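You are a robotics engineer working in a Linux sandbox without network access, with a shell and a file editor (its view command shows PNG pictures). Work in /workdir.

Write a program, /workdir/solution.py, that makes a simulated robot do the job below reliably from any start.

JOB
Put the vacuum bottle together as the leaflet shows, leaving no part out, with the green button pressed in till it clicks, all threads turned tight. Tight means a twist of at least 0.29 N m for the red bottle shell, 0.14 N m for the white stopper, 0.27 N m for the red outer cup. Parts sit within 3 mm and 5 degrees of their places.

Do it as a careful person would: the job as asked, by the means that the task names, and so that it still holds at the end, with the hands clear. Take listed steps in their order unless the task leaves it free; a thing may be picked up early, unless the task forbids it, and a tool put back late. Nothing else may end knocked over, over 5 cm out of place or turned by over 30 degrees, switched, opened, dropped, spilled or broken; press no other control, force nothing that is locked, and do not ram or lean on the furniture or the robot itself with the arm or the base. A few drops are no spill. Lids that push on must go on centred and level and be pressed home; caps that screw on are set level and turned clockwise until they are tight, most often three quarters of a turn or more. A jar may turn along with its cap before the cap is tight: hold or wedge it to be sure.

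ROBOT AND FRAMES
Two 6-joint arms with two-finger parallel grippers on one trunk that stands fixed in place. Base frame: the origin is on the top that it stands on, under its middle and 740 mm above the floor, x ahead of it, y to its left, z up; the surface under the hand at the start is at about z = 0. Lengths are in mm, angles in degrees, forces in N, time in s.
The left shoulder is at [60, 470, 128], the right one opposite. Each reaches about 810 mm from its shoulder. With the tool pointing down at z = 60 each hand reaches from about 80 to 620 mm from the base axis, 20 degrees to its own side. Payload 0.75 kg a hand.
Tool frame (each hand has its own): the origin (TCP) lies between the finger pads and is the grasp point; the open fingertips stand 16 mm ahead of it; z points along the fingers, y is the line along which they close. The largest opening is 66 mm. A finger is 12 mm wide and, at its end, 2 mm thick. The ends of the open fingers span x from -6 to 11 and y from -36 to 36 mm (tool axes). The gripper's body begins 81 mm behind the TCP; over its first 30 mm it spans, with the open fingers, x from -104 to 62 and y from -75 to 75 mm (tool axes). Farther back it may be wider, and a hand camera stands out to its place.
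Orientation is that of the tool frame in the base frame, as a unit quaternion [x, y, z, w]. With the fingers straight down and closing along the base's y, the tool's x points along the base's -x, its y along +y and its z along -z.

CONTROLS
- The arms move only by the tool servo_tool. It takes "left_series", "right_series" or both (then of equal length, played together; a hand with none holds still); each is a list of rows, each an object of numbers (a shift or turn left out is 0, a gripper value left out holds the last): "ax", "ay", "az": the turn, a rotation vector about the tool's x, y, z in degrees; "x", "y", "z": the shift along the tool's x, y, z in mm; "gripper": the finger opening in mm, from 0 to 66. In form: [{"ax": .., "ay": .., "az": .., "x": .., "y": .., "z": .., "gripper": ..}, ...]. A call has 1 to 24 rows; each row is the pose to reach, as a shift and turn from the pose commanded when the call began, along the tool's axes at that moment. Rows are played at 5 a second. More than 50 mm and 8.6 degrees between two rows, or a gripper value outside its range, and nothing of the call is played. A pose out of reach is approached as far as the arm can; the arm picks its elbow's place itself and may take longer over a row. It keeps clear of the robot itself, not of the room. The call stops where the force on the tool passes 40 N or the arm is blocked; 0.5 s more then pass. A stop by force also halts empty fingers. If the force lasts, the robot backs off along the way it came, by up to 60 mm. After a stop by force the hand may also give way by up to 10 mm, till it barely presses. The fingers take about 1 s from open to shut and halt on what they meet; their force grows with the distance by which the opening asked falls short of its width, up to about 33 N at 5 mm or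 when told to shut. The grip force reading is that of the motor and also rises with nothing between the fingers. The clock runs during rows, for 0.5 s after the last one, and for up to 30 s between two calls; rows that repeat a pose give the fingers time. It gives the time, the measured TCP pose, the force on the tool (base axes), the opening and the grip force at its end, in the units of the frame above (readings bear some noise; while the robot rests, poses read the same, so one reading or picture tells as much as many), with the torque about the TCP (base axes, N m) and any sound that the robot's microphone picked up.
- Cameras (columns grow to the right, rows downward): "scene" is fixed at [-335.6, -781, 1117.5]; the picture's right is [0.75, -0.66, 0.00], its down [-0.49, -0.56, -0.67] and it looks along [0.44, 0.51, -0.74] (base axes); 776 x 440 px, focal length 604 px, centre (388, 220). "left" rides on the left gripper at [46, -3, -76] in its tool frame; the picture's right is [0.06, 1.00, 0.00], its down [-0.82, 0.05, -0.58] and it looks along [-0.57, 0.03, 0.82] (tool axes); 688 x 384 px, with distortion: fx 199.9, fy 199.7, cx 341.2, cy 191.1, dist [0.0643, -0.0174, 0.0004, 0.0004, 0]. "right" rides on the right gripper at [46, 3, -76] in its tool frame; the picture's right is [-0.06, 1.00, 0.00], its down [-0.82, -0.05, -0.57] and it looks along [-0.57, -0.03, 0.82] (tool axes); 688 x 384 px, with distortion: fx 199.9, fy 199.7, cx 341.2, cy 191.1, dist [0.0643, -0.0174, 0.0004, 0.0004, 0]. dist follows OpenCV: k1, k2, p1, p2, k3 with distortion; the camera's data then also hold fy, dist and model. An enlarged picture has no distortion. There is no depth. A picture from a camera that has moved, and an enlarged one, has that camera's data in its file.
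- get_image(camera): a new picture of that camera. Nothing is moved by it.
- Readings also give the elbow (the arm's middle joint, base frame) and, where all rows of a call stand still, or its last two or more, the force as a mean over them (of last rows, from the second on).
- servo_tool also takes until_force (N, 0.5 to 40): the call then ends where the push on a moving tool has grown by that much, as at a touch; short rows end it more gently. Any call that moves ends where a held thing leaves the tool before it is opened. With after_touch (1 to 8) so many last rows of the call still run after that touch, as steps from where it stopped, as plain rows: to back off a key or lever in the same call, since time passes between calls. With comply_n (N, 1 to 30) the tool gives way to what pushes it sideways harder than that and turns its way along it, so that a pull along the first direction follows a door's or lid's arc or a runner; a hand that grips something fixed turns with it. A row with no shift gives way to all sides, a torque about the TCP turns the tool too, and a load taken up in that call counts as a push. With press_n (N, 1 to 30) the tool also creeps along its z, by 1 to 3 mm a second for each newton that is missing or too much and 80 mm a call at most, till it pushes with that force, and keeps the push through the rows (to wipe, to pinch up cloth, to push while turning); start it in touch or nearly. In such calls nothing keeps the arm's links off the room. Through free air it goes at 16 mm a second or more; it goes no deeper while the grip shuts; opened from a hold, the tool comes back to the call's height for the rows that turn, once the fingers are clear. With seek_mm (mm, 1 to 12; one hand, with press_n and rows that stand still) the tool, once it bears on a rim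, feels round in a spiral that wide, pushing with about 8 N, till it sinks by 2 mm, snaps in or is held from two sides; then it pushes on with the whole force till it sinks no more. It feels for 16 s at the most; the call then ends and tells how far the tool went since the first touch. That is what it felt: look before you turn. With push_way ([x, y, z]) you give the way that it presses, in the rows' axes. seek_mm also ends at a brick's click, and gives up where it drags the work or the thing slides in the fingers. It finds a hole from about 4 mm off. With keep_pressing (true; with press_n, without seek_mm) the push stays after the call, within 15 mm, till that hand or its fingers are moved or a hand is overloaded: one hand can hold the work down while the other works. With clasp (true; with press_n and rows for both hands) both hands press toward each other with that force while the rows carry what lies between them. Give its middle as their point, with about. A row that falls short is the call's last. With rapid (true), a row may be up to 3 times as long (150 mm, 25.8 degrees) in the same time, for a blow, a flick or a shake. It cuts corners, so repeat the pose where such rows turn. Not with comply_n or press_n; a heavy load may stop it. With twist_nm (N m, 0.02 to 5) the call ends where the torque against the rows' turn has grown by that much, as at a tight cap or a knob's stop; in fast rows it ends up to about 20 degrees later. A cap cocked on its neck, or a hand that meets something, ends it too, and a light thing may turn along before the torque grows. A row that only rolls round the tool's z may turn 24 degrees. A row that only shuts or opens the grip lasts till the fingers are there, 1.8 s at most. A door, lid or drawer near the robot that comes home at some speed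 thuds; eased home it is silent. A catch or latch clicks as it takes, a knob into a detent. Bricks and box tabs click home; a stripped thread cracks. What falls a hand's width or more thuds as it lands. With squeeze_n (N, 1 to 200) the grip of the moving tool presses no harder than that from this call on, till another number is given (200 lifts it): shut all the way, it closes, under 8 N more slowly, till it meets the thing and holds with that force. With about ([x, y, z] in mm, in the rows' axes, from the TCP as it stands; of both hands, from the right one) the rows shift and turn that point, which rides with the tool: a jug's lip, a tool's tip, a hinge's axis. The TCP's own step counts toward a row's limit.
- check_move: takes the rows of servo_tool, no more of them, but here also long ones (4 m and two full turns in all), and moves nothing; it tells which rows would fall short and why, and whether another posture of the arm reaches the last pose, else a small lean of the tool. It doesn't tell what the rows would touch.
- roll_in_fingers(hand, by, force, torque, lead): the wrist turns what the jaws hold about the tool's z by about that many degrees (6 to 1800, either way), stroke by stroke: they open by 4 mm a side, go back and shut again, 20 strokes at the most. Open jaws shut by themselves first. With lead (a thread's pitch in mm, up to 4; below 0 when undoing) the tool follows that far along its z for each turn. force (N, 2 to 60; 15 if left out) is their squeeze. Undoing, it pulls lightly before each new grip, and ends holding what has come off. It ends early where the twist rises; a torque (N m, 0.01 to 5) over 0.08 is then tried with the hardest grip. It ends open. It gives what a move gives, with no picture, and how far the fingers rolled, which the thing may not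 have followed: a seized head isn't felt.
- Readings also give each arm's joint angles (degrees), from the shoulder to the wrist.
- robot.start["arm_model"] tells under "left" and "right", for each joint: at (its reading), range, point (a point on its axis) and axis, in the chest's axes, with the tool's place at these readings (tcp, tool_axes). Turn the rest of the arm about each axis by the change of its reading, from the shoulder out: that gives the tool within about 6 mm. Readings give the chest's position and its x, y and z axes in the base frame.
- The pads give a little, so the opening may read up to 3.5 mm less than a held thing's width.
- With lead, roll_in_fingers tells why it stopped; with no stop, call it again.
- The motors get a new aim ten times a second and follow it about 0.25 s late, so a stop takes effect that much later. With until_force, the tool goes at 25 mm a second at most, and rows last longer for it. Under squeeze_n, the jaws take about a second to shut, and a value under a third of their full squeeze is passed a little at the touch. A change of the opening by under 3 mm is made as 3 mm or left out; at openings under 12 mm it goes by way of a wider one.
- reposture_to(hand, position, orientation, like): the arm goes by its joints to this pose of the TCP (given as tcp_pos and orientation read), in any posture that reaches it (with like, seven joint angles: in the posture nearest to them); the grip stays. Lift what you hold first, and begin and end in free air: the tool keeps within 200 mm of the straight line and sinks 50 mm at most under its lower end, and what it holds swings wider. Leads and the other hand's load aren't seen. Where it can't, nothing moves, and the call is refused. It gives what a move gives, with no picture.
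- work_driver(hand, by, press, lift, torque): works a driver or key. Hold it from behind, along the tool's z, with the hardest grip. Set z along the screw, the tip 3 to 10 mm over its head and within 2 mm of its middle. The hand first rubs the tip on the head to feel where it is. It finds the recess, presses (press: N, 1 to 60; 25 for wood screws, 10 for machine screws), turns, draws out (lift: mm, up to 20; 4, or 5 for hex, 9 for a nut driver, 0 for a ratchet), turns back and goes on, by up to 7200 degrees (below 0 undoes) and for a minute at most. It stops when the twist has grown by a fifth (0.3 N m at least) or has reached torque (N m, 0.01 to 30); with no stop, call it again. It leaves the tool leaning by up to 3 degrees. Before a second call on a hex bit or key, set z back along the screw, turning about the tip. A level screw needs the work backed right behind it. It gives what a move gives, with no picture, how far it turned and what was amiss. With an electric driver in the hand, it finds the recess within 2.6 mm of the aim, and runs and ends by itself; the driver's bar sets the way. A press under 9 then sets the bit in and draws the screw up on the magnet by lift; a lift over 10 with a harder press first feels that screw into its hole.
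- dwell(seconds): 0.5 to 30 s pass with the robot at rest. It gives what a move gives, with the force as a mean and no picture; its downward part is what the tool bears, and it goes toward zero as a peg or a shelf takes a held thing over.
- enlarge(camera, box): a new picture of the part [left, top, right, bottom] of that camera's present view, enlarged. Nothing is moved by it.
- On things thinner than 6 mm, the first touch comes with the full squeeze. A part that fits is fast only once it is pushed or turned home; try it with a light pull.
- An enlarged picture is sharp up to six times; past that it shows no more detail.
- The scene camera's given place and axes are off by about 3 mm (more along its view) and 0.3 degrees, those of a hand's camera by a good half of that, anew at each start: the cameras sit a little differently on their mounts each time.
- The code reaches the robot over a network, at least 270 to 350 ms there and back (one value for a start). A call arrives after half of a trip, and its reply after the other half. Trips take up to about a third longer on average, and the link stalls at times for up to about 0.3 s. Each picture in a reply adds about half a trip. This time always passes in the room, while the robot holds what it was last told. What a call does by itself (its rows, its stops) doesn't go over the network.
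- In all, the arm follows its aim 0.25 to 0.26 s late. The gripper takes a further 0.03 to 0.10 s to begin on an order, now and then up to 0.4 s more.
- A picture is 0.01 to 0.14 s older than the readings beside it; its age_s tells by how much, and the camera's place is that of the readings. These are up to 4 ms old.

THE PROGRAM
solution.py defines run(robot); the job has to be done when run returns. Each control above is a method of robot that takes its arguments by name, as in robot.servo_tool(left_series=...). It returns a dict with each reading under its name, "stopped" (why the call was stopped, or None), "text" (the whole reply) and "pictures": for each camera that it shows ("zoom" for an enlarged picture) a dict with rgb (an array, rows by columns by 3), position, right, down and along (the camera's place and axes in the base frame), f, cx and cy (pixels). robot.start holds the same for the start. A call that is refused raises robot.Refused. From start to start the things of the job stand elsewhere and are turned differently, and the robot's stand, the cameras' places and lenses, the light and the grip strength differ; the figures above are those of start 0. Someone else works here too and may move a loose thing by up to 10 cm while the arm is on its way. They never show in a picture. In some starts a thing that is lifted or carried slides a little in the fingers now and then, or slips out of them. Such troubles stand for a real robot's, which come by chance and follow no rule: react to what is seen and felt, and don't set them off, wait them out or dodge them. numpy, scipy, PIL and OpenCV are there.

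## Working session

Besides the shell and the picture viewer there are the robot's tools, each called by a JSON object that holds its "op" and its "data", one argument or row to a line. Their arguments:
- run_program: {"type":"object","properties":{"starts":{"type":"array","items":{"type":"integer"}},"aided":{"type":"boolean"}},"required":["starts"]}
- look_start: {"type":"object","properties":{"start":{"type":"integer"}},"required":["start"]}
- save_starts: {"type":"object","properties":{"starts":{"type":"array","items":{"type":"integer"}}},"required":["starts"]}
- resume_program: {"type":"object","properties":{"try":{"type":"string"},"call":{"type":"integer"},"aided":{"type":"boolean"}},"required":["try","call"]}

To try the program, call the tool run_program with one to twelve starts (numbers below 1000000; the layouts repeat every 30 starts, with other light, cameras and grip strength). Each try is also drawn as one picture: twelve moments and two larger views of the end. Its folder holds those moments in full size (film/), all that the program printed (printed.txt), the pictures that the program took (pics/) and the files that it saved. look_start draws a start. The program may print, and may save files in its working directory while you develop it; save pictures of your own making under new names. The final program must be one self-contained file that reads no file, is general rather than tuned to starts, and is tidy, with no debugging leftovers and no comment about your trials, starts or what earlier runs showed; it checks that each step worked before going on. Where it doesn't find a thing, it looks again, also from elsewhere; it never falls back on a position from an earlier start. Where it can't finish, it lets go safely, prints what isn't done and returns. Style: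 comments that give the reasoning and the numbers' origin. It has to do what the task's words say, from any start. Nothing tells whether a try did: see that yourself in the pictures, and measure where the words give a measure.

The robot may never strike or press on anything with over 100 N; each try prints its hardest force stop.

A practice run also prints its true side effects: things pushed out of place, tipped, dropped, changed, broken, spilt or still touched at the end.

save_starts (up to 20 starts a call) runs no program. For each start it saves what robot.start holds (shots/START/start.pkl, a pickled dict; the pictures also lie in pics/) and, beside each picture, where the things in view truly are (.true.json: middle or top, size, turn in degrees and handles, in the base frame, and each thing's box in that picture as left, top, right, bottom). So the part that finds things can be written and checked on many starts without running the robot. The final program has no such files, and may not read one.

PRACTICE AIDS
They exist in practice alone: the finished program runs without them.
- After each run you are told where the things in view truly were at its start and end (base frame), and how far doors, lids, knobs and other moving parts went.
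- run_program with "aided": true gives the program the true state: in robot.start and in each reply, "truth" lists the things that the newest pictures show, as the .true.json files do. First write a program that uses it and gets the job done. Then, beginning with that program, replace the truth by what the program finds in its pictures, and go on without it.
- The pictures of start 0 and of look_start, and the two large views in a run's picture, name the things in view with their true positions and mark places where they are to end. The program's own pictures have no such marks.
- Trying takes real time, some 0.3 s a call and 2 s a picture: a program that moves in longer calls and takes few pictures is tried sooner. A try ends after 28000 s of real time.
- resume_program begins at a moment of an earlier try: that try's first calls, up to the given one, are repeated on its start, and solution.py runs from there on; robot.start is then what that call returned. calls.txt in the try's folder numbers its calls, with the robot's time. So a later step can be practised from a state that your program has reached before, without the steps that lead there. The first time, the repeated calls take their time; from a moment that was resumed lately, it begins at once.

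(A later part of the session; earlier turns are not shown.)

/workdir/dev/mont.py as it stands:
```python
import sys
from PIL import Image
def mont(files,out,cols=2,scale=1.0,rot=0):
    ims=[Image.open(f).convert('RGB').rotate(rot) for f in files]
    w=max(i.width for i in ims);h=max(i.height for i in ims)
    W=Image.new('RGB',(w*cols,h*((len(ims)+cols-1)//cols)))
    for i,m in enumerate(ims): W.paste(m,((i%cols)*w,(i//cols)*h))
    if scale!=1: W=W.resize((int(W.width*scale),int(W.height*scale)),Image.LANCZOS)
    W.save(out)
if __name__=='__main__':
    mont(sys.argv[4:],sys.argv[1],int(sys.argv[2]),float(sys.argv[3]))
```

```bash
cd /workdir; V=3 dev/L 43_1076 305 347 | cut -c1-250 | head -110; python3 dev/mont.py /tmp/m.jpg 3 0.55 runs/043_start1076/v{308,312,315,321,327,335,338,345,349}.jpg 2>&1 | tail -1; ls runs/043_start1076/v3[0-4]*
```

```text
[305 493s]   . servo l 2 tcp [451.   67.3 101.2] lag [ 0.04 -1.38  0.49 -0.26 -0.38 -0.32] F [2.4, -3.4, 0.3] M [-0.02, 0.04, -0.01] w 65.90 0.10  
[306 496s]   . servo l 7 tcp [452.   68.   53.4] lag [-0.47 -1.04  0.9   0.1  -0.71 -0.26] F [-0.8, 0.8, 0.3] M [0.01, 0.06, -0.01] w 65.90 0.10  
[307 496s] LOOK left camera f190
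[307 496s]       + left       q0.97 vis0.85 n114 sur0.2 jump [-0.   0.  -0.1] [ 0.  -0.1 -0.1] 
[307 496s]       - board      q0.88 vis0.11 n34 sur0.2 jump [-0.1  0.1  0.1] [ 0.  -0.  -0.1] 
[307 496s]       + shell      q0.67 vis0.57 n150 sur0.5 jump [ 0.1 -0.2 -0.5] [ 0.2 -0.1 -0.2] err[ 2.7  1.9 -0.7] tilt 89.8/90
[307 496s]       + foot       q0.68 vis0.42 n123 sur0.8 jump [-0.2 -0.4 -0.2] [ 0.1 -0.3  0.6] err[ 1.8  1.2 -0. ] tilt 0.5/0
[307 496s]       + inner cup  q0.70 vis0.42 n41 sur0.7 jump [ 0.1  0.1 -0.1] [-0.1 -0.2  0.1] err[ 2.8  1.  -0.1] tilt 0.2/0
[307 496s]       joints [ 1.71 -0.25  0.13 -3.14  0.32  1.78 -0.07  0.04 -0.01  0.06 -0.16 -0.07]
[308 498s]   . servo l 2 tcp [451.1  67.7  55.6] lag [-0.06 -2.6   0.14 -0.43 -0.24  0.32] F [2.3, -3.0, -1.7] M [-0.05, -0.07, 0.06] w 65.90 0.00  
[309 499s]   . servo l 2 tcp [450.9  67.1  55.1] lag [-0.04 -1.71  0.02 -0.41 -0.19  0.08] F [0.0, -0.9, -0.2] M [0.0, 0.02, 0.03] w 65.90 0.10  
[310 502s]   . servo l 9 tcp [450.4  67.4  56.2] lag [-0.05 -1.71  0.23 -0.32 -0.58  0.08] F [0.3, 0.2, 0.9] M [0.03, 0.06, 0.01] w 48.30 32.50  
[310 502s] GRIP shell 48.30 32.50
[311 504s]   . servo l 7 tcp [450.7  67.3  99.6] lag [-0.03 -2.35 -0.23 -0.26 -0.38 -0.05] F [-0.2, 1.8, -2.6] M [-0.09, -0.04, 0.0] w 47.80 30.80  
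[312 504s] LOOK left camera f190
[312 504s]       + left       q0.93 vis0.68 n96 sur0.2 jump [-0.   0.  -0.1] [ 0.  0. -0.] 
[312 504s]       + board      q0.84 vis0.13 n41 sur0.4 jump [ 0.7 -0.3  0.4] [0.  0.1 0. ] 
[312 504s]       + foot       q0.76 vis0.52 n138 sur1.5 jump [-1.3 -0.1  0.2] [-0.1  0.   0.3] err[ 1.8  1.2 -0. ] tilt 0.5/0
[312 504s]       + inner cup  q0.72 vis0.23 n20 sur0.2 jump [ 0.1 -0.  -0.1] [ 0.  0. -0.] err[ 2.8  0.9 -0.1] tilt 0.2/0
[312 504s]       + cushion    q0.76 vis0.29 n37 sur0.8 jump [-0.   0.   0.2] [-0.1 -0.1  0.1] err[ 2.4  1.3 -0.3] tilt 0.0/0
[312 504s]       - shell      q0.33 vis0.57 n148 sur2.3 jump [-0.3  2.9 -3.9] [ 0.9  0.6 -0.8] err[ 0.4  4.1 16.1] tilt 89.6/71
[312 504s]       - shell      q0.25 vis0.58 n138 sur4.1 jump [-2.1 -0.2 21.3] [20.4 -2.1  2.6] err[ 0.4  4.1 16.1] tilt 89.6/71
[312 504s]       joints [ 1.75 -0.23  0.11 -3.22  0.32  1.87  0.04  0.05 -0.01 -0.1  -0.14  0.11]
[312 504s] HOLD shell False 47.80 [0.6  0.27]
[312 504s] HOVER shell 1.26 6.00
[313 509s]   . servo l 18 tcp [331.7   8.9 278.8] lag [ 0.01 -2.26  0.41 -1.06 -0.7   0.62] F [0.6, -1.9, -0.8] M [0.08, -0.01, 0.0] w 47.70 30.10  
[314 513s]   . servo l 17 tcp [313.5 -35.4 339.3] lag [ 0.04 -2.33  0.27 -0.91  0.32  0.39] F [3.1, -3.7, -1.2] M [0.06, 0.03, 0.05] w 47.70 30.30  
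[315 513s] LOOK left camera f190
[315 513s]       + left       q0.83 vis0.67 n94 sur0.4 jump [-0.1 -0.1  0.2] [ 0.   0.1 -0. ] 
[315 513s]       - shell      q0.30 vis0.59 n162 sur4.6 jump [ 4.6 -5.7  6.1] [ 7.2 -1.2  2.5] err[20.6 24.9 -7.4] tilt 0.6/33
[315 513s]       - shell      q0.37 vis0.55 n151 sur2.3 jump [ 8.  -3.8  2.8] [ 6.5 -6.3  7.6] err[20.6 24.9 -7.4] tilt 0.6/33
[315 513s]       joints [ 1.74 -0.22  0.1  -3.2   0.32  1.84  0.    0.   -0.   -0.   -0.    0.  ]
[315 513s] HOLD shell False 47.70 [0.6  0.34]
[315 513s] PECK shell 155 [0. 0. 0.]
[316 513s] LOOK scene camera f2311
[316 513s]       + board      q0.76 vis0.41 n172 sur0.1 jump [ 0.  -0.   0.1] [0. 0. 0.] 
[316 513s]       - bumper     q0.36 vis0.26 n78 sur0.0 jump [ 0. -0.  0.] [ 0. -0. -0.] err[ 2.9  0.5 -0.1] tilt 0.1/0
[316 513s]       + ring       q0.86 vis1.00 n166 sur0.0 jump [ 0.  0. -0.] [-0.  0. -0.] err[1.1 2.1 0.1] tilt 0.1/0
[316 513s]       + inner cup  q0.84 vis0.19 n19 sur0.0 jump [-0.  0.  0.] [-0. -0. -0.] err[ 2.8  1.  -0.1] tilt 0.2/0
[316 513s]       + strainer   q0.86 vis0.86 n71 sur0.1 jump [0. 0. 0.] [-0. -0. -0.] err[ 2.7  0.8 -0.7] tilt 0.3/0
[316 513s]       + stopper    q0.77 vis1.00 n97 sur0.1 jump [ 0. -0. -0.] [0. 0. 0.] err[1.6 1.7 0.2] tilt 22.7/23
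[316 513s]       + shell      q0.54 vis0.81 n268 sur1.9 jump [-2.5  6.9  2.7] [ 1.4  0.7 -0.3] err[ 17.4  24.6 -14.2] tilt 2.1/33
[316 513s] MISS [-0.79 -2.67 -4.92] [-1.53  1.43  0.  ] sd [2.71 3.19 1.62]
[317 516s]   . servo l 2 tcp [318.  -35.8 324.4] lag [ 0.08 -0.95  0.49 -1.11  0.31  0.68] F [0.1, -0.7, 0.7] M [0.07, -0.05, 0.04] w 47.70 30.00  
[318 517s]   . servo l 2 tcp [316.8 -34.8 327.1] lag [-0.08 -1.65 -0.14 -1.07  0.48  0.67] F [0.9, -1.3, -1.4] M [0.1, -0.04, 0.04] w 47.70 29.40  
[319 518s]   . servo l 2 tcp [315.2 -33.7 327.9] lag [-0.06 -1.57 -0.2  -1.1   0.07  0.32] F [-1.6, 0.6, -2.2] M [0.06, -0.09, 0.07] w 47.70 30.20  
[320 520s]   . servo l 2 tcp [315.  -33.7 328.9] lag [-0.05 -1.61 -0.14 -0.9   0.1   0.52] F [-0.8, 0.6, -1.0] M [0.11, -0.05, 0.04] w 47.70 30.50  
[321 520s] LOOK left camera f190
[321 520s]       + left       q0.81 vis0.71 n100 sur0.4 jump [-0.1 -0.   0.2] [-0.   0.1 -0. ] 
[321 520s]       - shell      q0.34 vis0.54 n143 sur1.7 jump [-2.1  2.3 -1.2] [-0.4  0.2 -0.4] err[ 17.7  23.  -14. ] tilt 0.6/35
[321 520s]       - shell      q0.30 vis0.53 n136 sur2.5 jump [5.  1.6 6.6] [10.   9.6 -7.2] err[ 17.7  23.  -14. ] tilt 0.6/35
[321 520s]       joints [ 1.67 -0.14  0.21 -3.08  0.34  1.75 -0.07  0.15  0.14  0.1   0.07 -0.01]
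[321 520s] HOLD shell False 47.70 [0.62 0.34]
[321 520s] MISS [ 0.15  0.17 -0.  ] [ 0.61 -0.05 -0.  ] sd [3.07 3.28 2.85]
[322 522s]   . servo l 6 tcp [316.6 -34.9 319.8] lag [-0.46 -0.93  0.56 -0.74  0.09  0.44] F [-0.8, 1.5, -0.2] M [-0.03, -0.07, 0.01] w 47.70 30.70  
[322 522s] SINK shell to 152.00 F 0 got [  2.62   0.53 150.92]
[323 524s]   . servo l 5 tcp [315.9 -34.3 316.2] lag [-0.45 -2.31  0.34 -1.09  0.23  0.61] F [4.1, -4.1, -1.0] M [0.08, -0.04, -0.05] w 47.70 29.90  
[323 524s] SINK shell to 147.00 F 0 got [  1.29   1.03 147.39]
[324 527s]   . servo l 9 tcp [315.2 -33.2 296.4] lag [-0.48 -0.32 -0.28 -1.11  0.36  0.33] F [-1.2, 0.8, 1.0] M [0.07, -0.04, -0.04] w 47.70 29.80  
[324 527s] SINK shell to 127.39 F 0 got [  0.91   2.26 127.6 ]
[325 530s]   . servo l 9 tcp [315.1 -34.1 276.9] lag [-0.41 -0.64  0.24 -1.05  0.16  0.45] F [0.1, -0.4, 0.3] M [0.07, 0.02, -0.02] w 47.70 29.90  
[325 530s] SINK shell to 107.60 F 0 got [  0.68   0.94 108.11]
[326 532s]   . servo l 9 tcp [314.6 -33.5 256.5] lag [-0.42 -0.53 -0.12 -1.04  0.32  0.54] F [0.1, -0.3, -0.1] M [0.06, 0.02, -0.03] w 47.70 30.50  
[326 532s] SINK shell to 88.11 F 0 got [-0.54  2.14 87.64]
[327 535s]   . servo l 9 tcp [314.8 -33.6 237.1] lag [-0.41 -0.36 -0.25 -0.87  0.56  0.17] F [0.6, -1.0, 0.8] M [0.11, -0.03, -0.09] w 47.70 29.80  
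[327 535s] SINK shell to 67.64 F 0 got [ 0.44  1.28 68.32]
[328 537s]   . servo l 9 tcp [314.7 -33.2 217.4] lag [-0.44 -0.36 -0.32 -0.87  0.54  0.38] F [0.2, -0.5, 0.1] M [0.13, -0.03, 0.02] w 47.70 30.00  heard: thud
[328 537s] SINK shell to 48.32 F 0 got [-0.18  2.   48.63]
[329 540s]   . servo l 9 tcp [315.5 -33.6 198.6] lag [-0.47 -0.46  0.08 -0.99  0.52  0.53] F [0.4, -0.2, 0.6] M [0.09, -0.05, -0.01] w 47.70 30.10  
[329 540s] SINK shell to 28.63 F 0 got [ 1.04  1.49 29.79]
[330 542s]   . servo l 4 tcp [315.8 -33.6 196.2] lag [-0.51 -0.68 -0.12 -1.18  0.18  0.59] F [-1.2, 2.0, -0.3] M [0.12, -0.02, -0.01] w 47.70 30.60  
[330 542s] SINK shell to 27.00 F 0 got [ 1.57  1.56 27.32]
[330 542s] PECK shell 12 [0. 0. 0.]
[331 542s] LOOK scene camera f3499
[331 542s]       + board      q0.62 vis0.29 n123 sur0.1 jump [ 0. -0.  0.] [ 0.  0. -0.] 
[331 542s]       - bumper     q0.96 vis0.05 n21 sur0.0 jump [-0. -0. -0.] [ 0. -0. -0.] err[ 2.9  0.5 -0.1] tilt 0.1/0
[331 542s]       + ring       q0.81 vis1.00 n250 sur0.1 jump [-0. -0. -0.] [0. 0. 0.] err[1.1 2.1 0.1] tilt 0.1/0
[331 542s]       + inner cup  q0.85 vis0.20 n30 sur0.1 jump [-0.  0.  0.] [-0. -0. -0.] err[ 2.8  1.  -0.1] tilt 0.2/0
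[331 542s]       + strainer   q0.88 vis0.80 n105 sur0.0 jump [-0.  0.  0.] [-0.  0.  0.] err[ 2.6  0.8 -0.7] tilt 0.3/0
[331 542s]       + stopper    q0.85 vis0.16 n22 sur0.3 jump [ 0.  -0.  -0.1] [0.  0.1 0. ] err[1.6 1.7 0.3] tilt 22.7/23
[331 542s] MISS [ -1.57  -1.56 -10.32] [-0.1   0.17  0.  ] sd [3.47 3.46 3.94]
[332 544s]   . servo l 2 tcp [316.2 -34.3 189.1] lag [-0.04 -0.37 -0.09 -0.93  0.81  0.51] F [-0.7, -0.7, -1.0] M [0.08, -0.1, 0.03] w 47.70 30.70  
[333 545s]   . servo l 2 tcp [314.9 -33.5 184.7] lag [-0.07 -0.7  -0.12 -0.69  0.32  0.31] F [-1.4, 1.5, -0.6] M [0.02, -0.02, 0.09] w 47.70 29.90  
[334 546s]   . servo l 2 tcp [315.7 -33.9 184.5] lag [-0.07 -2.32 -0.12 -0.69  0.08  0.31] F [1.0, -2.4, -3.1] M [0.04, 0.01, -0.05] w 47.70 30.20  
[335 546s] LOOK left camera f190
[335 546s]       + left       q0.80 vis0.71 n100 sur0.3 jump [-0.  -0.1  0.2] [ 0.   0.1 -0. ] 
[335 546s]       + outer cup  q0.74 vis0.62 n39 sur1.4 jump [ 5.8  6.8 -1.6] [-0.  -0.9 -0.1] err[ 3.   0.3 -0.5] tilt 0.2/0
[335 546s]       - shell      q0.36 vis0.54 n147 sur2.1 jump [-2.3  1.9  1.1] [-2.8 -0.5  0.2] err[ 15.2  22.8 -13.1] tilt 0.7/34
[335 546s]       - shell      q0.28 vis0.56 n133 sur2.0 jump [ 0.6 10.5  1.5] [ 7.7 -0.2  0.9] err[ 15.2  22.8 -13.1] tilt 0.7/34
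[335 546s]       joints [ 1.57 -0.14  0.26 -2.96  0.42  1.57 -0.17  0.12  0.11  0.11  0.17 -0.14]
[335 546s] HOLD shell False 47.70 [0.61 0.22]
[335 546s] MISS [ 3.38 -0.28  2.09] [ 0.16 -0.65 -0.  ] sd [3.02 3.36 2.56]
[336 548s]   . servo l 2 tcp [314.3 -35.4 185.7] lag [-0.07 -2.1  -0.1  -0.64  0.43  0.28] F [2.9, -2.5, -2.3] M [0.0, -0.01, -0.02] w 47.70 30.60  
[337 549s]   . servo l 2 tcp [312.6 -34.3 187. ] lag [-0.06 -1.39 -0.1  -0.73  0.43  0.31] F [1.4, -0.5, -1.5] M [0.11, -0.05, 0.05] w 47.70 30.40  
[338 549s] LOOK left camera f190
[338 549s]       + left       q0.82 vis0.70 n98 sur0.2 jump [-0.  -0.   0.1] [ 0.  0. -0.] 
[338 549s]       - shell      q0.33 vis0.54 n144 sur2.1 jump [ 0.7  2.4 -0.8] [-2.1 -1.9  2.4] err[ 15.4  23.  -12.4] tilt 0.4/33
[338 549s]       - shell      q0.36 vis0.61 n155 sur2.8 jump [ 1.4  9.6 11.9] [ 3.9  1.4 -1.2] err[ 15.4  23.  -12.4] tilt 0.4/33
[338 549s]       joints [ 1.57 -0.14  0.25 -2.96  0.42  1.56 -0.15  0.1   0.09  0.1   0.14 -0.13]
[338 549s] HOLD shell False 47.70 [0.61 0.22]
[338 549s] MISS [ 0.67 -0.57 -1.58] [0.12 0.33 0.  ] sd [3.24 3.44 3.03]
[339 551s]   . servo l 2 tcp [312.4 -34.1 184.2] lag [-0.08 -0.79 -0.07 -0.71  0.23  0.66] F [-1.6, 1.2, -0.3] M [0.08, 0.0, 0.05] w 47.70 30.50  
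[340 552s]   . servo l 2 tcp [312.  -33.7 184.6] lag [-0.07 -1.44 -0.12 -0.73  0.21  0.6 ] F [-0.7, 0.3, -2.0] M [0.07, 0.04, 0.09] w 47.70 30.30  
[341 554s]   . servo l 6 tcp [313.3 -34.8 177.7] lag [-0.03 -0.49 -0.74 -0.63  0.33  0.33] F [-2.8, 2.7, -0.4] M [0.02, 0.03, -0.08] w 47.70 30.30  
[341 554s] SINK shell to 8.07 F 0 got [-0.73 -0.06  9.26]
[342 556s]   . servo l 4 tcp [313.6 -35.1 176.2] lag [-0.03 -0.46 -0.71 -0.53  0.41  0.48] F [-2.7, 1.5, -0.6] M [0.08, -0.01, -0.04] w 47.70 30.40  
[342 556s] SINK shell to 6.00 F 0 got [-0.26 -0.6   7.71]
[343 558s]   . servo l 4 tcp [313.5 -35.  174.2] lag [-0.05 -0.71 -0.06 -0.55  0.28  0.31] F [-1.9, 1.0, 0.1] M [-0.03, -0.04, 0.06] w 47.70 29.90  
[343 558s] SINK shell to 6.00 F 0 got [-0.34  0.    5.72]
[344 559s]   . servo l 4 tcp [313.5 -35.  172.4] lag [-0.04 -0.5  -0.15 -0.74  0.42  0.7 ] F [-1.3, 0.1, 0.4] M [0.02, 0.07, 0.05] w 47.70 30.00  
FileNotFoundError: [Errno 2] No such file or directory: 'runs/043_start1076/v308.jpg'
runs/043_start1076/v301.jpg
runs/043_start1076/v307.jpg
runs/043_start1076/v312.jpg
runs/043_start1076/v315.jpg
runs/043_start1076/v316.jpg
runs/043_start1076/v321.jpg
runs/043_start1076/v331.jpg
runs/043_start1076/v335.jpg
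runs/043_start1076/v338.jpg
runs/043_start1076/v345.jpg
runs/043_start1076/v349.jpg
```

```bash
cd /workdir; python3 dev/mont.py /tmp/m.jpg 3 0.6 runs/043_start1076/v{301,307,312,315,316,335}.jpg 2>&1 | tail -1; sed -n 1,140p src/65_plan.py
```

```text
# ---------------------------------------------------------------------------------------------
# Choosing grasps and ways.

class Grip:
    """Where the fingers close on a part: the width there, and the band of heights they may use.

    They close on the part's axis, or on an upright line at some offset from it.
    """

    def __init__(self, width, low, high, offset=(0, 0), dent=0, most_lean=90):
        self.width, self.low, self.high, self.offset, self.most_lean = width, low, high, offset, most_lean
        self.opening = min(FULL_OPENING, width + (10 if 10 < width < 20 else 16))
        self.shut = width - (dent or 9)  # rubber is only dented, all else gets the full squeeze
        self.least = max(1, width - 5 - 0.6 * dent)  # the opening reads no less with the part in the fingers

    def pose(self, lean, reverse=False):
        """The hand in the part's frame, leaning about its closing line, as far down as the band allows."""
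        # The more the fingers cross the axis, the farther they reach past it, where they are wider.
        depth = 3 + np.clip(self.width / 2 - 5, 0, 8) * np.sin(lean) ** 2
        hand = turn(EY * (np.pi + lean)) @ turn(EZ * np.pi * reverse) @ shift((-PAD[0], 0, depth - FINGERTIP[2]))
        corners = np.array([(x + flare * back, 0, 16 - back) for x, flare in ((-1, -0.36), (8.1, 0.2))
                            for back in (0, depth)])
        heights = carry(hand, corners)[:, 2]
        if abs(lean) < 100 * DEG:
            height = min(self.low - heights.min(), self.high - 1)
        else:  # from the underside of a part that stands on its head
            height = max(self.high - 1.5 - heights.max(), self.low - 1)
        return shift((*self.offset, height)) @ hand


GRIPS = {
    'cushion': Grip(58, 14, 24, dent=5),
    'liner': Grip(32.8, 129.5, 143),
    'gasket': Grip(4.1, 5, 11, (0, 19), most_lean=30),
    'shell': Grip(49.8, 141, 160),
    'bumper': Grip(4, 20, 30, (0, 46), most_lean=60),
    'ring': Grip(34, 1.5, 7, (44, 0)),
    'strainer': Grip(32, 35.5, 43),
    'stopper': Grip(40, 6, 27),
    'button': Grip(18, 6.5, 13),
    'inner cup': Grip(48, 16, 42),
    'outer cup': Grip(59, 24, 62),
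}
# The gasket only stays round if it is taken by its wall; where it does not lie flat, it is first taken across.
ACROSS_GASKET = Grip(42, 3, 11, dent=8)
ALL_ROUND = np.arange(0, 360, 15) * DEG
FOLDED = [(-35, 120, 85), (-50, 125, 90), (-10, 100, 85)]  # shoulder, elbow, pitch: the fingers pass over all parts
BACK_OFF = 45  # the hand waits this far back from a grasp
GROUND = [(Shape(box((-900, 900), (-1200, 1200), (-50, 0)), step=900), np.eye(4))]


def leans(sizes):
    return list(dict.fromkeys(sign * size for size in sizes for sign in (1, -1)))


def pressing_pose(point, lean):
    """The hand in a part's frame with the lowest spot of its fingertips on a point."""
    return shift(point) @ turn(EY * (np.pi + lean)) @ shift(4.5 * np.sign(lean) * EX - FINGERTIP)


def strain(joints):
    """How awkward a posture is: a stretched elbow or wrist makes small moves coarse."""
    if leeway(joints) < 0:
        return np.inf
    return (3 * max(0, 1 - (joints[2] - LOWEST[2]) / (35 * DEG)) ** 2
            + 3 * max(0, 1 - leeway(joints) / (15 * DEG)) ** 2 + 0.2 * joints[3] ** 2 + 0.1 * joints[5] ** 2)


class Planner:
    def __init__(self, belief):
        self.belief = belief
        self.random = np.random.default_rng(0)

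    def obstacles(self, side, without=(), with_other_arm=True):
        """All but the table, the board and the cloth."""
        board = self.belief.locate('board')
        pieces = [(LEAFLET, board), (WALL, board), (MAST, np.eye(4))]
        pieces += self.belief.body_pieces(['board', *without])
        pieces += self.belief.robot_pieces(other(side))[:None if with_other_arm else 1]
        return pieces

    def floor(self):
        return GROUND + [(BOARD, self.belief.locate('board'))]

    def cloth(self, flattened=0):
        """It fills only a part of its outline, and the fingers may brush its hem."""
        return [(CLOTH, self.belief.locate('board') @ shift((0, -25, -flattened)))]

    def gap(self, side, joints, opening, pieces, load=None):
        """The least distance of an arm, and of the points it carries, from the pieces and its own pedestal."""
        arm = arm_pieces(side, joints, opening)
        points = skin_of(arm[1:])
        if load is not None:
            points = np.r_[points, carry(arm[2][1], load)]
        return min(clearance(np.r_[skin_of(arm[:1]), points], pieces),
                   clearance(points, [(PEDESTAL, shift(SHOULDER[side]))]))

    def station_cost(self, side, poses, opening, name, part_pose):
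        """The cost of a hand's standing at a part (the first pose) and coming by the other poses."""
        postures = [joints_for(side, pose) for pose in poses]
        hand = hand_pieces(poses[0], opening)
        if (clearance(skin_of(hand[1:]), self.floor()) < 0.3 or clearance(skin_of(hand[:1]), self.floor()) < 8
                or clearance(skin_of(hand[:1]), [(PARTS[name], part_pose)]) < 5):
            return np.inf
        on_stack = self.belief.stack()
        placing = length(part_pose[:2, 3] - self.belief.locate('foot')[:2, 3]) < 5
        pieces = self.obstacles(side, [name] + (on_stack if placing else []), False)
        gap = min(self.gap(side, joints, opening, pieces) for joints in postures)
        if placing:
            stack = [(PARTS[n], self.belief.locate(n)) for n in on_stack if n != name]
            if clearance(skin_of(hand[1:]), stack) < 0.3:
                return np.inf
            gap = min(gap, clearance(skin_of(hand[:1]), stack))
        # A part that lies on its side rolls off the table at the lightest touch.
        rolling = [(PARTS[n], self.belief.locate(n)) for n in PARTS
                   if n != name and self.belief.knows(n) and abs(self.belief.locate(n)[2, 2]) < 0.5]
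        spare = min(self.gap(side, joints, opening, rolling) for joints in postures) if rolling else 70
        cloth = self.gap(side, postures[0], opening, self.cloth())
        return np.inf if gap < 2 else 30 / min(gap, max(cloth, 6)) + max(0, 6 - cloth) / 5 + 150 / spare - 2.5

    def best_station(self, side, name, base, opening, part_pose, rise):
        """The cheapest way to turn a grasp about the axis of a part that is at part_pose and is
        lifted or lowered by rise: (cost, hand in the part's frame)."""
        options = []
        for azimuth in [0] if name == 'ring' else ALL_ROUND:
            pose = part_pose @ turn(EZ * azimuth) @ base
            poses = [pose, pose @ shift(-EZ * BACK_OFF), shift(EZ * rise) @ pose]
            postures = np.array([joints_for(side, p) for p in poses])
            if np.ptp(postures, axis=0).max() < 70 * DEG:
                # A closing line that is not level would put one finger under the part.
                options.append((max(map(strain, postures)) + 20 * pose[2, 1] ** 2, poses))
        best = (np.inf, None)
        for cost, poses in sorted(options, key=lambda option: option[0]):
            if cost >= best[0]:
                break
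            # Fingertips that would touch the floor keep up to 3 mm higher.
            sunk = np.clip(0.8 - clearance(skin_of(hand_pieces(poses[0], opening)[1:]), self.floor()), 0, 3)
            poses = [shift(EZ * sunk) @ pose for pose in poses]
            cost += 3 * sunk + self.station_cost(side, poses, opening, name, part_pose)
            if cost < best[0]:
```

View /tmp/m.jpg

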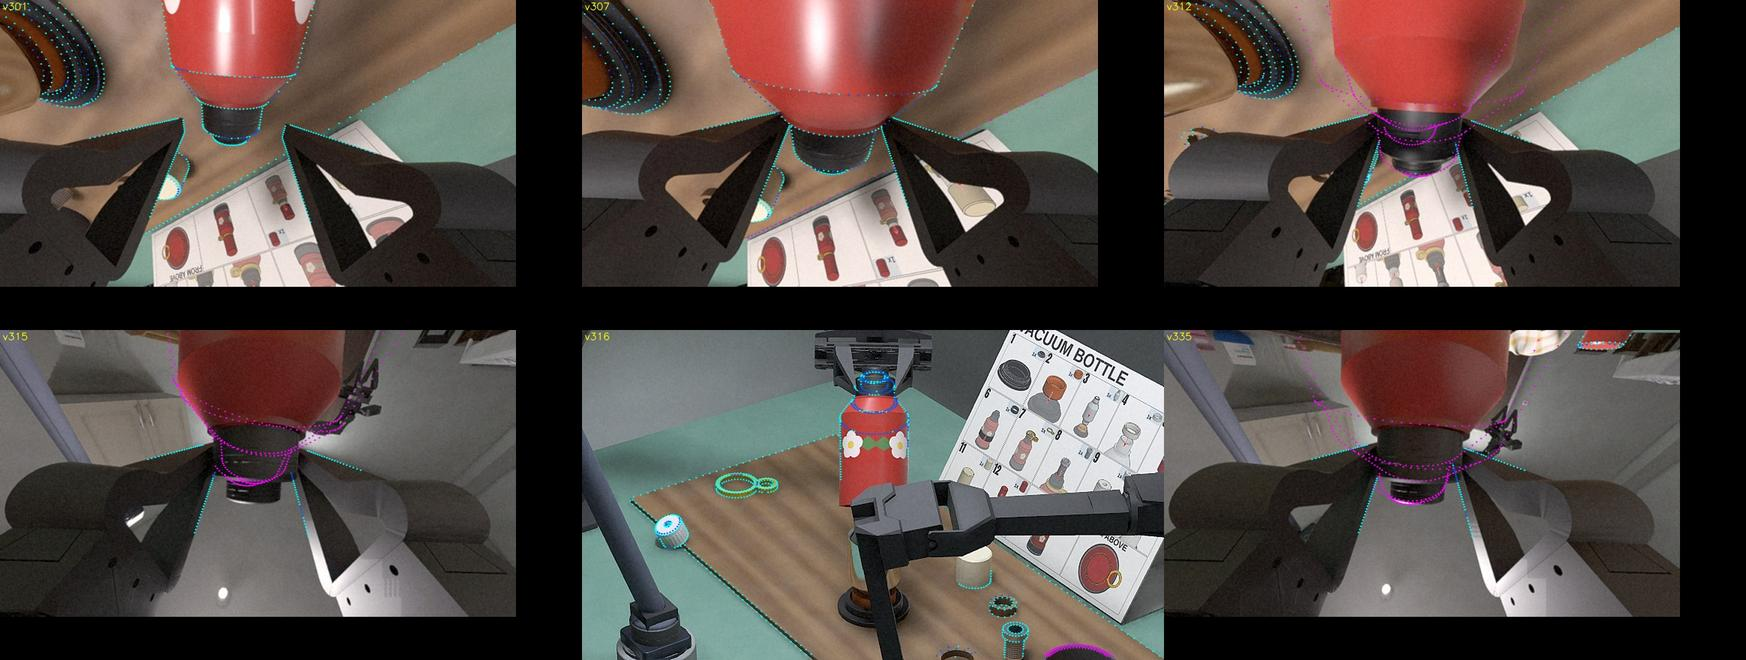

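```bash
cd /workdir; for r in 036 042 043; do echo == $r; for d in runs/${r}_start*; do grep -h "HOLD" $d/log.txt | awk -v d=$(basename $d) '{ $1="";$2=""; print }' | sed -E 's/^ *HOLD //' | awk -v d=$(basename $d) '/False/{n=$1; f[n]++; s[n]=s[n] " | " $0} END{for(k in f) print d, k, f[k], substr(s[k],1,230)}' | sed -E 's/\| [a-z ]+ False/|/g'; done; done; grep -h HOLD runs/036_start*/log.txt | wc -l; sed -n 1,101p src/10_frames.py | grep -n -A8 "def transfer\|def spread\|def turn\|def twisted"
```

```text
== 036
036_start63 cushion 1  | 54.80 [1. 0.8]
036_start66 ring 2  | 24.60 [ 0.56 -0.82] | 24.60 [ 0.61 -0.72]
036_start69 ring 2  | 31.50 [0.82 0.82] | 31.50 [0.85 0.62]
036_start74 stopper 1  | 38.50 [1. 0.96]
036_start75 cushion 1  | 54.70 [0.93 0.83]
036_start80 liner 1  | 32.50 [0.8 0.53]
036_start80 stopper 1  | 29.50 [ 0.95 -0.94]
036_start80 cushion 1  | 55.00 [1. 0.83]
036_start81 stopper 1  | 29.40 [ 0.96 -0.93]
036_start81 shell 1  | 41.80 [0.91 0.11]
== 042
042_start1000 gasket 1  | 0.00 [ 0.51 -0.53]
042_start1000 ring 1  | 25.50 [ 0.58 -0.88]
042_start1000 button 2  | 16.30 [0.98 0.74] | 8.50 [ 0.74 -0.24]
042_start1000 cushion 2  | 51.40 [0.98 0.71] | 52.90 [ 0.99 -0.41]
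042_start1013 bumper 1  | 0.00 [ 0.68 -0.66]
042_start1013 stopper 1  | 30.70 [ 0.97 -0.57]
042_start1013 cushion 2  | 53.00 [ 0.99 -0.21] | 54.60 [0.96 0.73]
042_start1020 button 1  | 8.60 [ 0.73 -0.17]
042_start1022 strainer 2  | 22.80 [ 0.95 -0.13] | 30.10 [1. 0.68]
042_start1022 gasket 1  | 0.00 [ 0.59 -0.7 ]
042_start1022 ring 1  | 31.50 [ 0.47 -0.14]
042_start1022 bumper 1  | 0.00 [ 0.67 -0.41]
042_start1022 button 1  | 8.80 [ 0.71 -0.91]
042_start1022 cushion 1  | 52.90 [ 0.99 -0.21]
042_start1044 gasket 1  | 0.00 [ 0.53 -0.56]
042_start1044 bumper 1  | 0.00 [ 0.74 -0.7 ]
042_start1044 stopper 2  | 31.30 [ 0.96 -0.18] | 31.30 [ 0.96 -0.83]
042_start1044 button 1  | 8.90 [ 0.7 -0.75]
042_start1044 cushion 1  | 54.50 [1. 0.83]
042_start1045 strainer 4  | 22.70 [0.91 0.37] | 31.90 [1. 0.79] | 31.50 [1. 0.79] | 31.50 [1. 0.8]
042_start1045 bumper 1  | 0.00 [ 0.72 -0.71]
042_start1045 stopper 1  | 30.80 [ 0.97 -0.91]
042_start1045 outer 1  | 49.90 [ 1. -0.25]
042_start1045 button 1  | 9.00 [ 0.72 -0.94]
042_start1045 cushion 1  | 52.80 [ 0.99 -0.03]
042_start1058 bumper 1  | 0.00 [ 0.68 -0.74]
042_start1058 stopper 1  | 30.80 [ 0.98 -0.82]
042_start1058 button 1  | 9.20 [ 0.69 -0.8 ]
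042_start1058 cushion 4  | 50.40 [0.97 0.73] | 50.40 [0.97 0.69] | 50.40 [0.97 0.73] | 50.40 [0.97 0.75]
042_start1069 gasket 1  | 0.00 [ 0.58 -0.56]
042_start1069 stopper 1  | 31.40 [ 0.99 -0.35]
042_start1069 outer 1  | 49.90 [1. 0.09]
042_start1069 button 1  | 8.90 [ 0.72 -0.53]
042_start1076 cushion 1  | 53.00 [ 0.99 -0.08]
042_start1077 shell 1  | 40.70 [ 0.6 -0.2]
042_start1077 cushion 1  | 52.90 [ 0.99 -0.08]
042_start1079 cushion 1  | 52.70 [ 0.98 -0.38]
042_start78 strainer 5  | 23.00 [ 0.95 -0.02] | 31.60 [1. 0.83] | 31.60 [1. 0.77] | 31.60 [1. 0.79] | 31.60 [1. 0.81]
042_start78 ring 1  | 31.40 [0.82 0.7 ]
042_start78 bumper 1  | 0.00 [ 0.75 -0.69]
042_start78 cushion 1  | 52.60 [ 0.99 -0.53]
== 043
043_start1000 inner 1  | 39.20 [0.99 0.28]
043_start1000 strainer 2  | 23.30 [ 0.93 -0.48] | 23.30 [ 0.94 -0.86]
043_start1000 liner 1  | 23.70 [0.96 0.83]
043_start1000 gasket 1  | 0.00 [ 0.51 -0.31]
043_start1000 bumper 1  | 0.00 [ 0.68 -0.67]
043_start1000 stopper 1  | 31.40 [ 0.97 -0.07]
043_start1000 outer 1  | 50.00 [ 1. -0.46]
043_start1007 inner 1  | 38.80 [1. 0.01]
043_start1007 liner 1  | 23.50 [0.94 0.2 ]
043_start1007 ring 1  | 31.60 [0.8 0.62]
043_start1007 stopper 3  | 30.90 [ 0.97 -0.05] | 30.90 [ 0.97 -0.85] | 38.80 [1. 0.96]
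043_start1007 button 1  | 8.80 [ 0.74 -0.94]
043_start1013 inner 1  | 38.60 [0.99 0.02]
043_start1013 strainer 1  | 22.70 [0.9 0.43]
043_start1013 ring 1  | 31.40 [0.8 0.48]
043_start1013 bumper 1  | 0.00 [ 0.68 -0.77]
043_start1013 outer 1  | 49.90 [1. 0.06]
043_start1013 cushion 1  | 53.00 [ 0.99 -0.58]
043_start1018 inner 1  | 39.00 [1. 0.4]
043_start1018 strainer 1  | 23.00 [0.92 0.1 ]
043_start1018 ring 1  | 24.60 [ 0.59 -0.62]
043_start1018 bumper 1  | 0.00 [ 0.84 -0.6 ]
043_start1018 shell 2  | 39.40 [ 0.9 -0.69] | 48.40 [ 0.95 -0.05]
043_start1018 button 1  | 9.40 [ 0.75 -0.09]
043_start1018 cushion 1  | 53.00 [ 0.99 -0.37]
043_start1022 ring 1  | 31.30 [ 0.46 -0.1 ]
043_start1022 stopper 1  | 30.80 [ 0.97 -0.75]
043_start1022 outer 1  | 49.90 [ 1. -0.35]
043_start1044 strainer 2  | 22.70 [ 0.92 -0.29] | 21.90 [0.91 0.5 ]
043_start1044 liner 1  | 24.30 [0.98 0.66]
043_start1044 stopper 1  | 31.30 [ 0.96 -0.12]
043_start1044 outer 1  | 50.00 [ 1. -0.03]
043_start1044 button 1  | 9.20 [ 0.74 -0.09]
043_start1044 cushion 5  | 54.50 [0.99 0.81] | 52.40 [ 0.98 -0.05] | 54.80 [1. 0.82] | 54.50 [0.99 0.89] | 54.50 [0.99 0.89]
043_start1045 inner 1  | 38.70 [0.99 0.22]
043_start1045 gasket 1  | 0.00 [ 0.57 -0.53]
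043_start1045 stopper 1  | 31.00 [ 0.97 -0.89]
043_start1045 button 1  | 9.00 [ 0.71 -0.34]
043_start1045 cushion 1  | 53.00 [0.99 0.09]
043_start1058 strainer 1  | 22.80 [0.93 0.82]
043_start1058 liner 1  | 23.80 [0.94 0.69]
043_start1058 ring 1  | 31.40 [0.46 0.07]
043_start1058 stopper 1  | 30.80 [ 0.99 -0.3 ]
043_start1058 outer 1  | 50.00 [ 1. -0.13]
043_start1058 cushion 12  | 54.40 [1. 0.84] | 53.00 [ 1. -0.5] | 50.40 [0.98 0.67] | 50.40 [0.98 0.65] | 50.40 [0.98 0.65] | 50.40 [0.97 0.81] | 50.40 [0.97 
043_start1076 gasket 2  | 0.00 [ 0.58 -0.3 ] | 0.00 [ 0.57 -0.66]
043_start1076 shell 6  | 47.80 [0.6 0.27] | 47.70 [0.6 0.34] | 47.70 [0.62 0.34] | 47.70 [0.61 0.22] | 47.70 [0.61 0.22] | 47.70 [0.61 0.17]
043_start1076 cushion 1  | 53.00 [ 0.99 -0.16]
043_start1077 strainer 1  | 23.00 [0.91 0.36]
043_start1077 liner 1  | 23.40 [ 0.86 -0.04]
043_start1077 ring 1  | 25.20 [ 0.72 -0.48]
043_start1077 stopper 1  | 31.00 [ 0.96 -0.49]
043_start1079 inner 1  | 38.60 [ 0.99 -0.13]
043_start1079 outer 1  | 50.00 [ 1. -0.29]
043_start1079 button 1  | 8.40 [ 0.69 -0.41]
043_start1079 cushion 2  | 54.80 [1. 0.8] | 52.90 [ 0.98 -0.46]
043_start78 liner 7  | 23.50 [ 0.97 -0. ] | 31.40 [0.91 0.74] | 31.40 [0.93 0.67] | 31.40 [0.93 0.67] | 31.40 [0.93 0.68] | 31.40 [0.93 0.65] | 31.50 [0.71 0.75]
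043_start78 shell 1  | 49.10 [ 0.95 -0.01]
610
54:def turn(vector, about=None):
55-    pose = np.eye(4)
56-    pose[:3, :3] = cv2.Rodrigues(np.array(vector, float))[0]
57-    if about is not None:
58-        pose[:3, 3] = about - pose[:3, :3] @ about
59-    return pose
60-
61-
62-def swing(a, b, about=None):
--
79:def twisted(pose, twist, point):
80-    """The pose after a twist about one of its own points; the twist is in the outer axes."""
81-    return shift(twist[:3]) @ turn(twist[3:], carry(pose, point)) @ pose
82-
83-
84-def twist_between(a, b, point=np.zeros(3)):
85-    """The twist that takes pose a to pose b: the inverse of twisted()."""
86-    m = b[:3, :3] @ a[:3, :3].T
87-    sine = np.array([m[2, 1] - m[1, 2], m[0, 2] - m[2, 0], m[1, 0] - m[0, 1]]) / 2
--
92:def transfer(rotation, point):
93-    """Matrix that gives a twist about another point and in other axes."""
94-    matrix = np.kron(np.eye(2), rotation.T)
95-    matrix[:3, 3:] = -rotation.T @ cross_matrix(point)
96-    return matrix
97-
98-
99:def spread(shifts, turns):
100-    """Covariance of a pose from standard deviations in mm and degrees."""
101-    return np.diag(np.r_[np.broadcast_to(shifts, 3), np.broadcast_to(turns, 3) * DEG] ** 2)
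```

```bash
cd /workdir; for k in "043_start1058 cushion" "043_start1044 cushion" "043_start78 liner" "043_start1018 shell" "042_start78 strainer" "043_start1022 ring" "043_start1058 ring" "036_start69 ring" "036_start74 stopper"; do set -- $k; echo == $k; grep -B4 "HOLD $2 False" runs/$1/log.txt | grep -E "HOLD|- $2" | cut -c1-190 | head -9; done
```

```text
== 043_start1058 cushion
[33 58s]       - cushion    q0.47 vis0.97 n568 sur1.6 jump [ 0.1 -0.2  2.4] [-2.7 -1.5 -0.9] err[ 2.9 -1.   1. ] tilt 1.4/1
[33 58s]       - cushion    q0.47 vis0.96 n567 sur0.5 jump [ 0.1 -0.2  2.4] [-2.8 -1.6 -0.4] err[ 2.9 -1.   1. ] tilt 1.4/1
[33 58s] HOLD cushion False 54.40 [1.   0.84]
[38 70s]       - cushion    q0.16 vis0.96 n271 sur1.1 jump [-1.3 -1.1 -0.5] [-2.2 -1.9 -1.1] err[11.3 25.3 52.5] tilt 67.6/0
[38 70s]       - cushion    q0.20 vis0.89 n234 sur2.0 jump [-9.3 -0.2  5.6] [1.6 0.1 0.1] err[11.3 25.3 52.5] tilt 67.6/0
[38 70s] HOLD cushion False 53.00 [ 1.  -0.5]
[62 110s]       - cushion    q0.21 vis0.95 n622 sur1.5 jump [ 2.6  0.  -0. ] [-0.6  0.7  1. ] err[ 1.1 -1.3  0.1] tilt 1.5/1
[62 110s]       - cushion    q0.24 vis0.95 n573 sur1.7 jump [ 0.8 -2.8  8.9] [-2.7 -0.   0. ] err[ 1.1 -1.3  0.1] tilt 1.5/1
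[62 110s] HOLD cushion False 50.40 [0.98 0.67]
== 043_start1044 cushion
[46 83s]       - cushion    q0.43 vis0.96 n531 sur1.9 jump [-1.1 -0.5  3. ] [-3.8 -2.1 -1. ] err[-4.2 -2.9 -0.5] tilt 0.5/0
[46 83s]       - cushion    q0.45 vis0.97 n536 sur0.8 jump [-1.2 -0.4  2.9] [-4.3 -3.4 -0.7] err[-4.2 -2.9 -0.5] tilt 0.5/0
[46 83s] HOLD cushion False 54.50 [0.99 0.81]
[49 89s]       - cushion    q0.16 vis0.94 n240 sur1.4 jump [-1.5  1.7 -0.6] [2.9 0.9 0.4] err[-6.9 -1.9 47.1] tilt 20.6/0
[49 89s]       - cushion    q0.37 vis1.00 n211 sur6.1 jump [-0.2 -1.3 32.6] [-6.  -9.7 -1.5] err[-6.9 -1.9 47.1] tilt 20.6/0
[49 89s] HOLD cushion False 52.40 [ 0.98 -0.05]
[70 129s]       - cushion    q0.40 vis0.97 n539 sur1.7 jump [-0.1 -0.1  2.7] [-3.2 -2.9 -0.7] err[-6.4 -0.7  0.7] tilt 0.6/0
[70 129s]       - cushion    q0.40 vis0.98 n539 sur0.7 jump [-0.  -0.2  3.2] [-4.1 -2.8 -0.5] err[-6.4 -0.7  0.7] tilt 0.6/0
[70 129s] HOLD cushion False 54.80 [1.   0.82]
== 043_start78 liner
[97 162s]       - liner      q0.15 vis0.84 n248 sur1.6 jump [ 0.2 -1.   0.6] [-0.4 -0.8 -0.9] err[69.  54.  99.8] tilt 7.0/91
[97 162s]       - liner      q0.18 vis0.83 n241 sur2.0 jump [3.8 1.4 2.4] [30.6 -2.9  4. ] err[69.  54.  99.8] tilt 7.0/91
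[97 162s] HOLD liner False 23.50 [ 0.97 -0.  ]
[119 200s]       - liner      q0.33 vis0.86 n415 sur3.1 jump [ 0.4 -2.7  1.2] [ 6.4 -0.5  0. ] err[ 8.9  0.8 24.3] tilt 91.1/69
[119 200s]       - liner      q0.31 vis0.88 n443 sur4.7 jump [ -1.6 -16.6  17.8] [18.4 -1.9 -0.3] err[ 8.9  0.8 24.3] tilt 91.1/69
[119 200s] HOLD liner False 31.40 [0.91 0.74]
[126 215s]       - liner      q0.32 vis0.81 n394 sur2.1 jump [1.  1.1 1.5] [-1.5  0.5 -0.2] err[ 24.2 -11.8  -6.9] tilt 0.3/25
[126 215s]       - liner      q0.36 vis0.86 n423 sur4.4 jump [ 3.3 21.8  0.7] [-4.2 -1.5  2.1] err[ 24.2 -11.8  -6.9] tilt 0.3/25
[126 215s] HOLD liner False 31.40 [0.93 0.67]
== 043_start1018 shell
[218 355s]       - shell      q0.16 vis0.86 n319 sur2.3 jump [-1.4  2.8  0.5] [-3.8 -1.3  0.3] err[-39.4  64.5  40.4] tilt 89.3/90
[218 355s]       - shell      q0.21 vis0.84 n231 sur2.3 jump [ 2.2  5.2 -5.1] [31.3  3.8  1.4] err[-39.4  64.5  40.4] tilt 89.3/90
[218 355s] HOLD shell False 39.40 [ 0.9  -0.69]
[249 404s]       - shell      q0.19 vis0.90 n420 sur1.6 jump [-2.8  0.9 -0.8] [-1.1 -1.6  1. ] err[ 9.8 -0.8 16.4] tilt 90.1/73
[249 404s]       - shell      q0.44 vis0.92 n439 sur3.1 jump [  1.  -10.9  12.1] [13.7  3.9 -0.7] err[ 9.8 -0.8 16.4] tilt 90.1/73
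[249 404s] HOLD shell False 48.40 [ 0.95 -0.05]
== 042_start78 strainer
[515 904s]       - strainer   q0.19 vis0.84 n111 sur1.4 jump [ 0.6  0.1 -0.8] [-1.3 -0.5 -0.7] err[  3.6 -12.8  55.7] tilt 33.4/83
[515 904s]       - strainer   q0.25 vis0.89 n120 sur2.8 jump [ 8.4 -9.5  1.6] [19.  -0.4  4.7] err[  3.6 -12.8  55.7] tilt 33.4/83
[515 904s] HOLD strainer False 23.00 [ 0.95 -0.02]
[538 946s]       - strainer   q0.45 vis1.00 n259 sur1.1 jump [-0.6 -0.6  0.6] [ 2.4 -0.5 -0.5] err[-151.3  -20.4  191.2] tilt 6.8/83
[538 946s]       - strainer   q0.41 vis1.00 n262 sur0.9 jump [ 0.3 -0.7  2.9] [10.9  0.4  2.1] err[-151.3  -20.4  191.2] tilt 6.8/83
[538 946s] HOLD strainer False 31.60 [1.   0.83]
[540 948s]       - strainer   q0.45 vis0.97 n117 sur1.7 jump [ 0.   0.3 -3. ] [-3.2 -1.4 -0.8] err[-149.7  -17.   201.9] tilt 0.6/83
[540 948s]       - strainer   q0.53 vis0.97 n94 sur2.2 jump [-4.9  3.9 -1.5] [-30.1  -6.3   0.7] err[-149.7  -17.   201.9] tilt 0.6/83
[540 948s] HOLD strainer False 31.60 [1.   0.77]
== 043_start1022 ring
[411 751s]       - ring       q0.49 vis0.46 n291 sur0.5 jump [-0.1 -0.  -0.2] [0.6 1.1 0.2] err[0.7 0.1 0.3] tilt 0.2/1
[411 751s]       - ring       q0.50 vis0.46 n292 sur0.1 jump [-0.1 -0.  -0.2] [0.6 1.1 0.2] err[0.7 0.1 0.3] tilt 0.2/1
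[411 751s] HOLD ring False 31.30 [ 0.46 -0.1 ]
== 043_start1058 ring
[502 858s]       - ring       q0.48 vis0.48 n299 sur0.5 jump [ 0.  -0.   0.1] [ 1.1 -0.5 -0.1] err[-0.5  1.2  0.8] tilt 0.3/1
[502 858s]       - ring       q0.48 vis0.48 n303 sur0.2 jump [ 0.1 -0.1  0.5] [1.4 0.9 0. ] err[-0.5  1.2  0.8] tilt 0.3/1
[502 858s] HOLD ring False 31.40 [0.46 0.07]
== 036_start69 ring
[447 804s]       - ring       q0.46 vis0.82 n515 sur0.6 jump [-0.3  0.  -0.6] [1.4 0.1 0.5] err[ 0.3 -2.6  0.2] tilt 0.6/0
[447 804s]       - ring       q0.46 vis0.82 n516 sur0.2 jump [-0.2  0.  -0.6] [1.4 0.  0.4] err[ 0.3 -2.6  0.2] tilt 0.6/0
[447 804s] HOLD ring False 31.50 [0.82 0.82]
[458 827s]       - ring       q0.50 vis0.82 n518 sur0.8 jump [-0.4 -0.1 -0.7] [0.3 0.7 0.5] err[-0.9 -2.9  1.2] tilt 0.6/0
[458 827s]       - ring       q0.49 vis0.82 n517 sur0.2 jump [-0.4 -0.1 -0.7] [0.3 0.8 0.6] err[-0.9 -2.9  1.2] tilt 0.6/0
[458 827s] HOLD ring False 31.50 [0.85 0.62]
== 036_start74 stopper
[512 895s]       - stopper    q0.43 vis1.00 n158 sur2.1 jump [-0.1  1.7 -3.2] [-2.8 -0.4  0. ] err[-1.6 -1.6  0. ] tilt 0.6/1
[512 895s]       - stopper    q0.48 vis1.00 n160 sur1.3 jump [-0.8  2.9 -5.7] [-8.3 -4.1  0.6] err[-1.6 -1.6  0. ] tilt 0.6/1
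[512 895s] HOLD stopper False 38.50 [1.   0.96]
```

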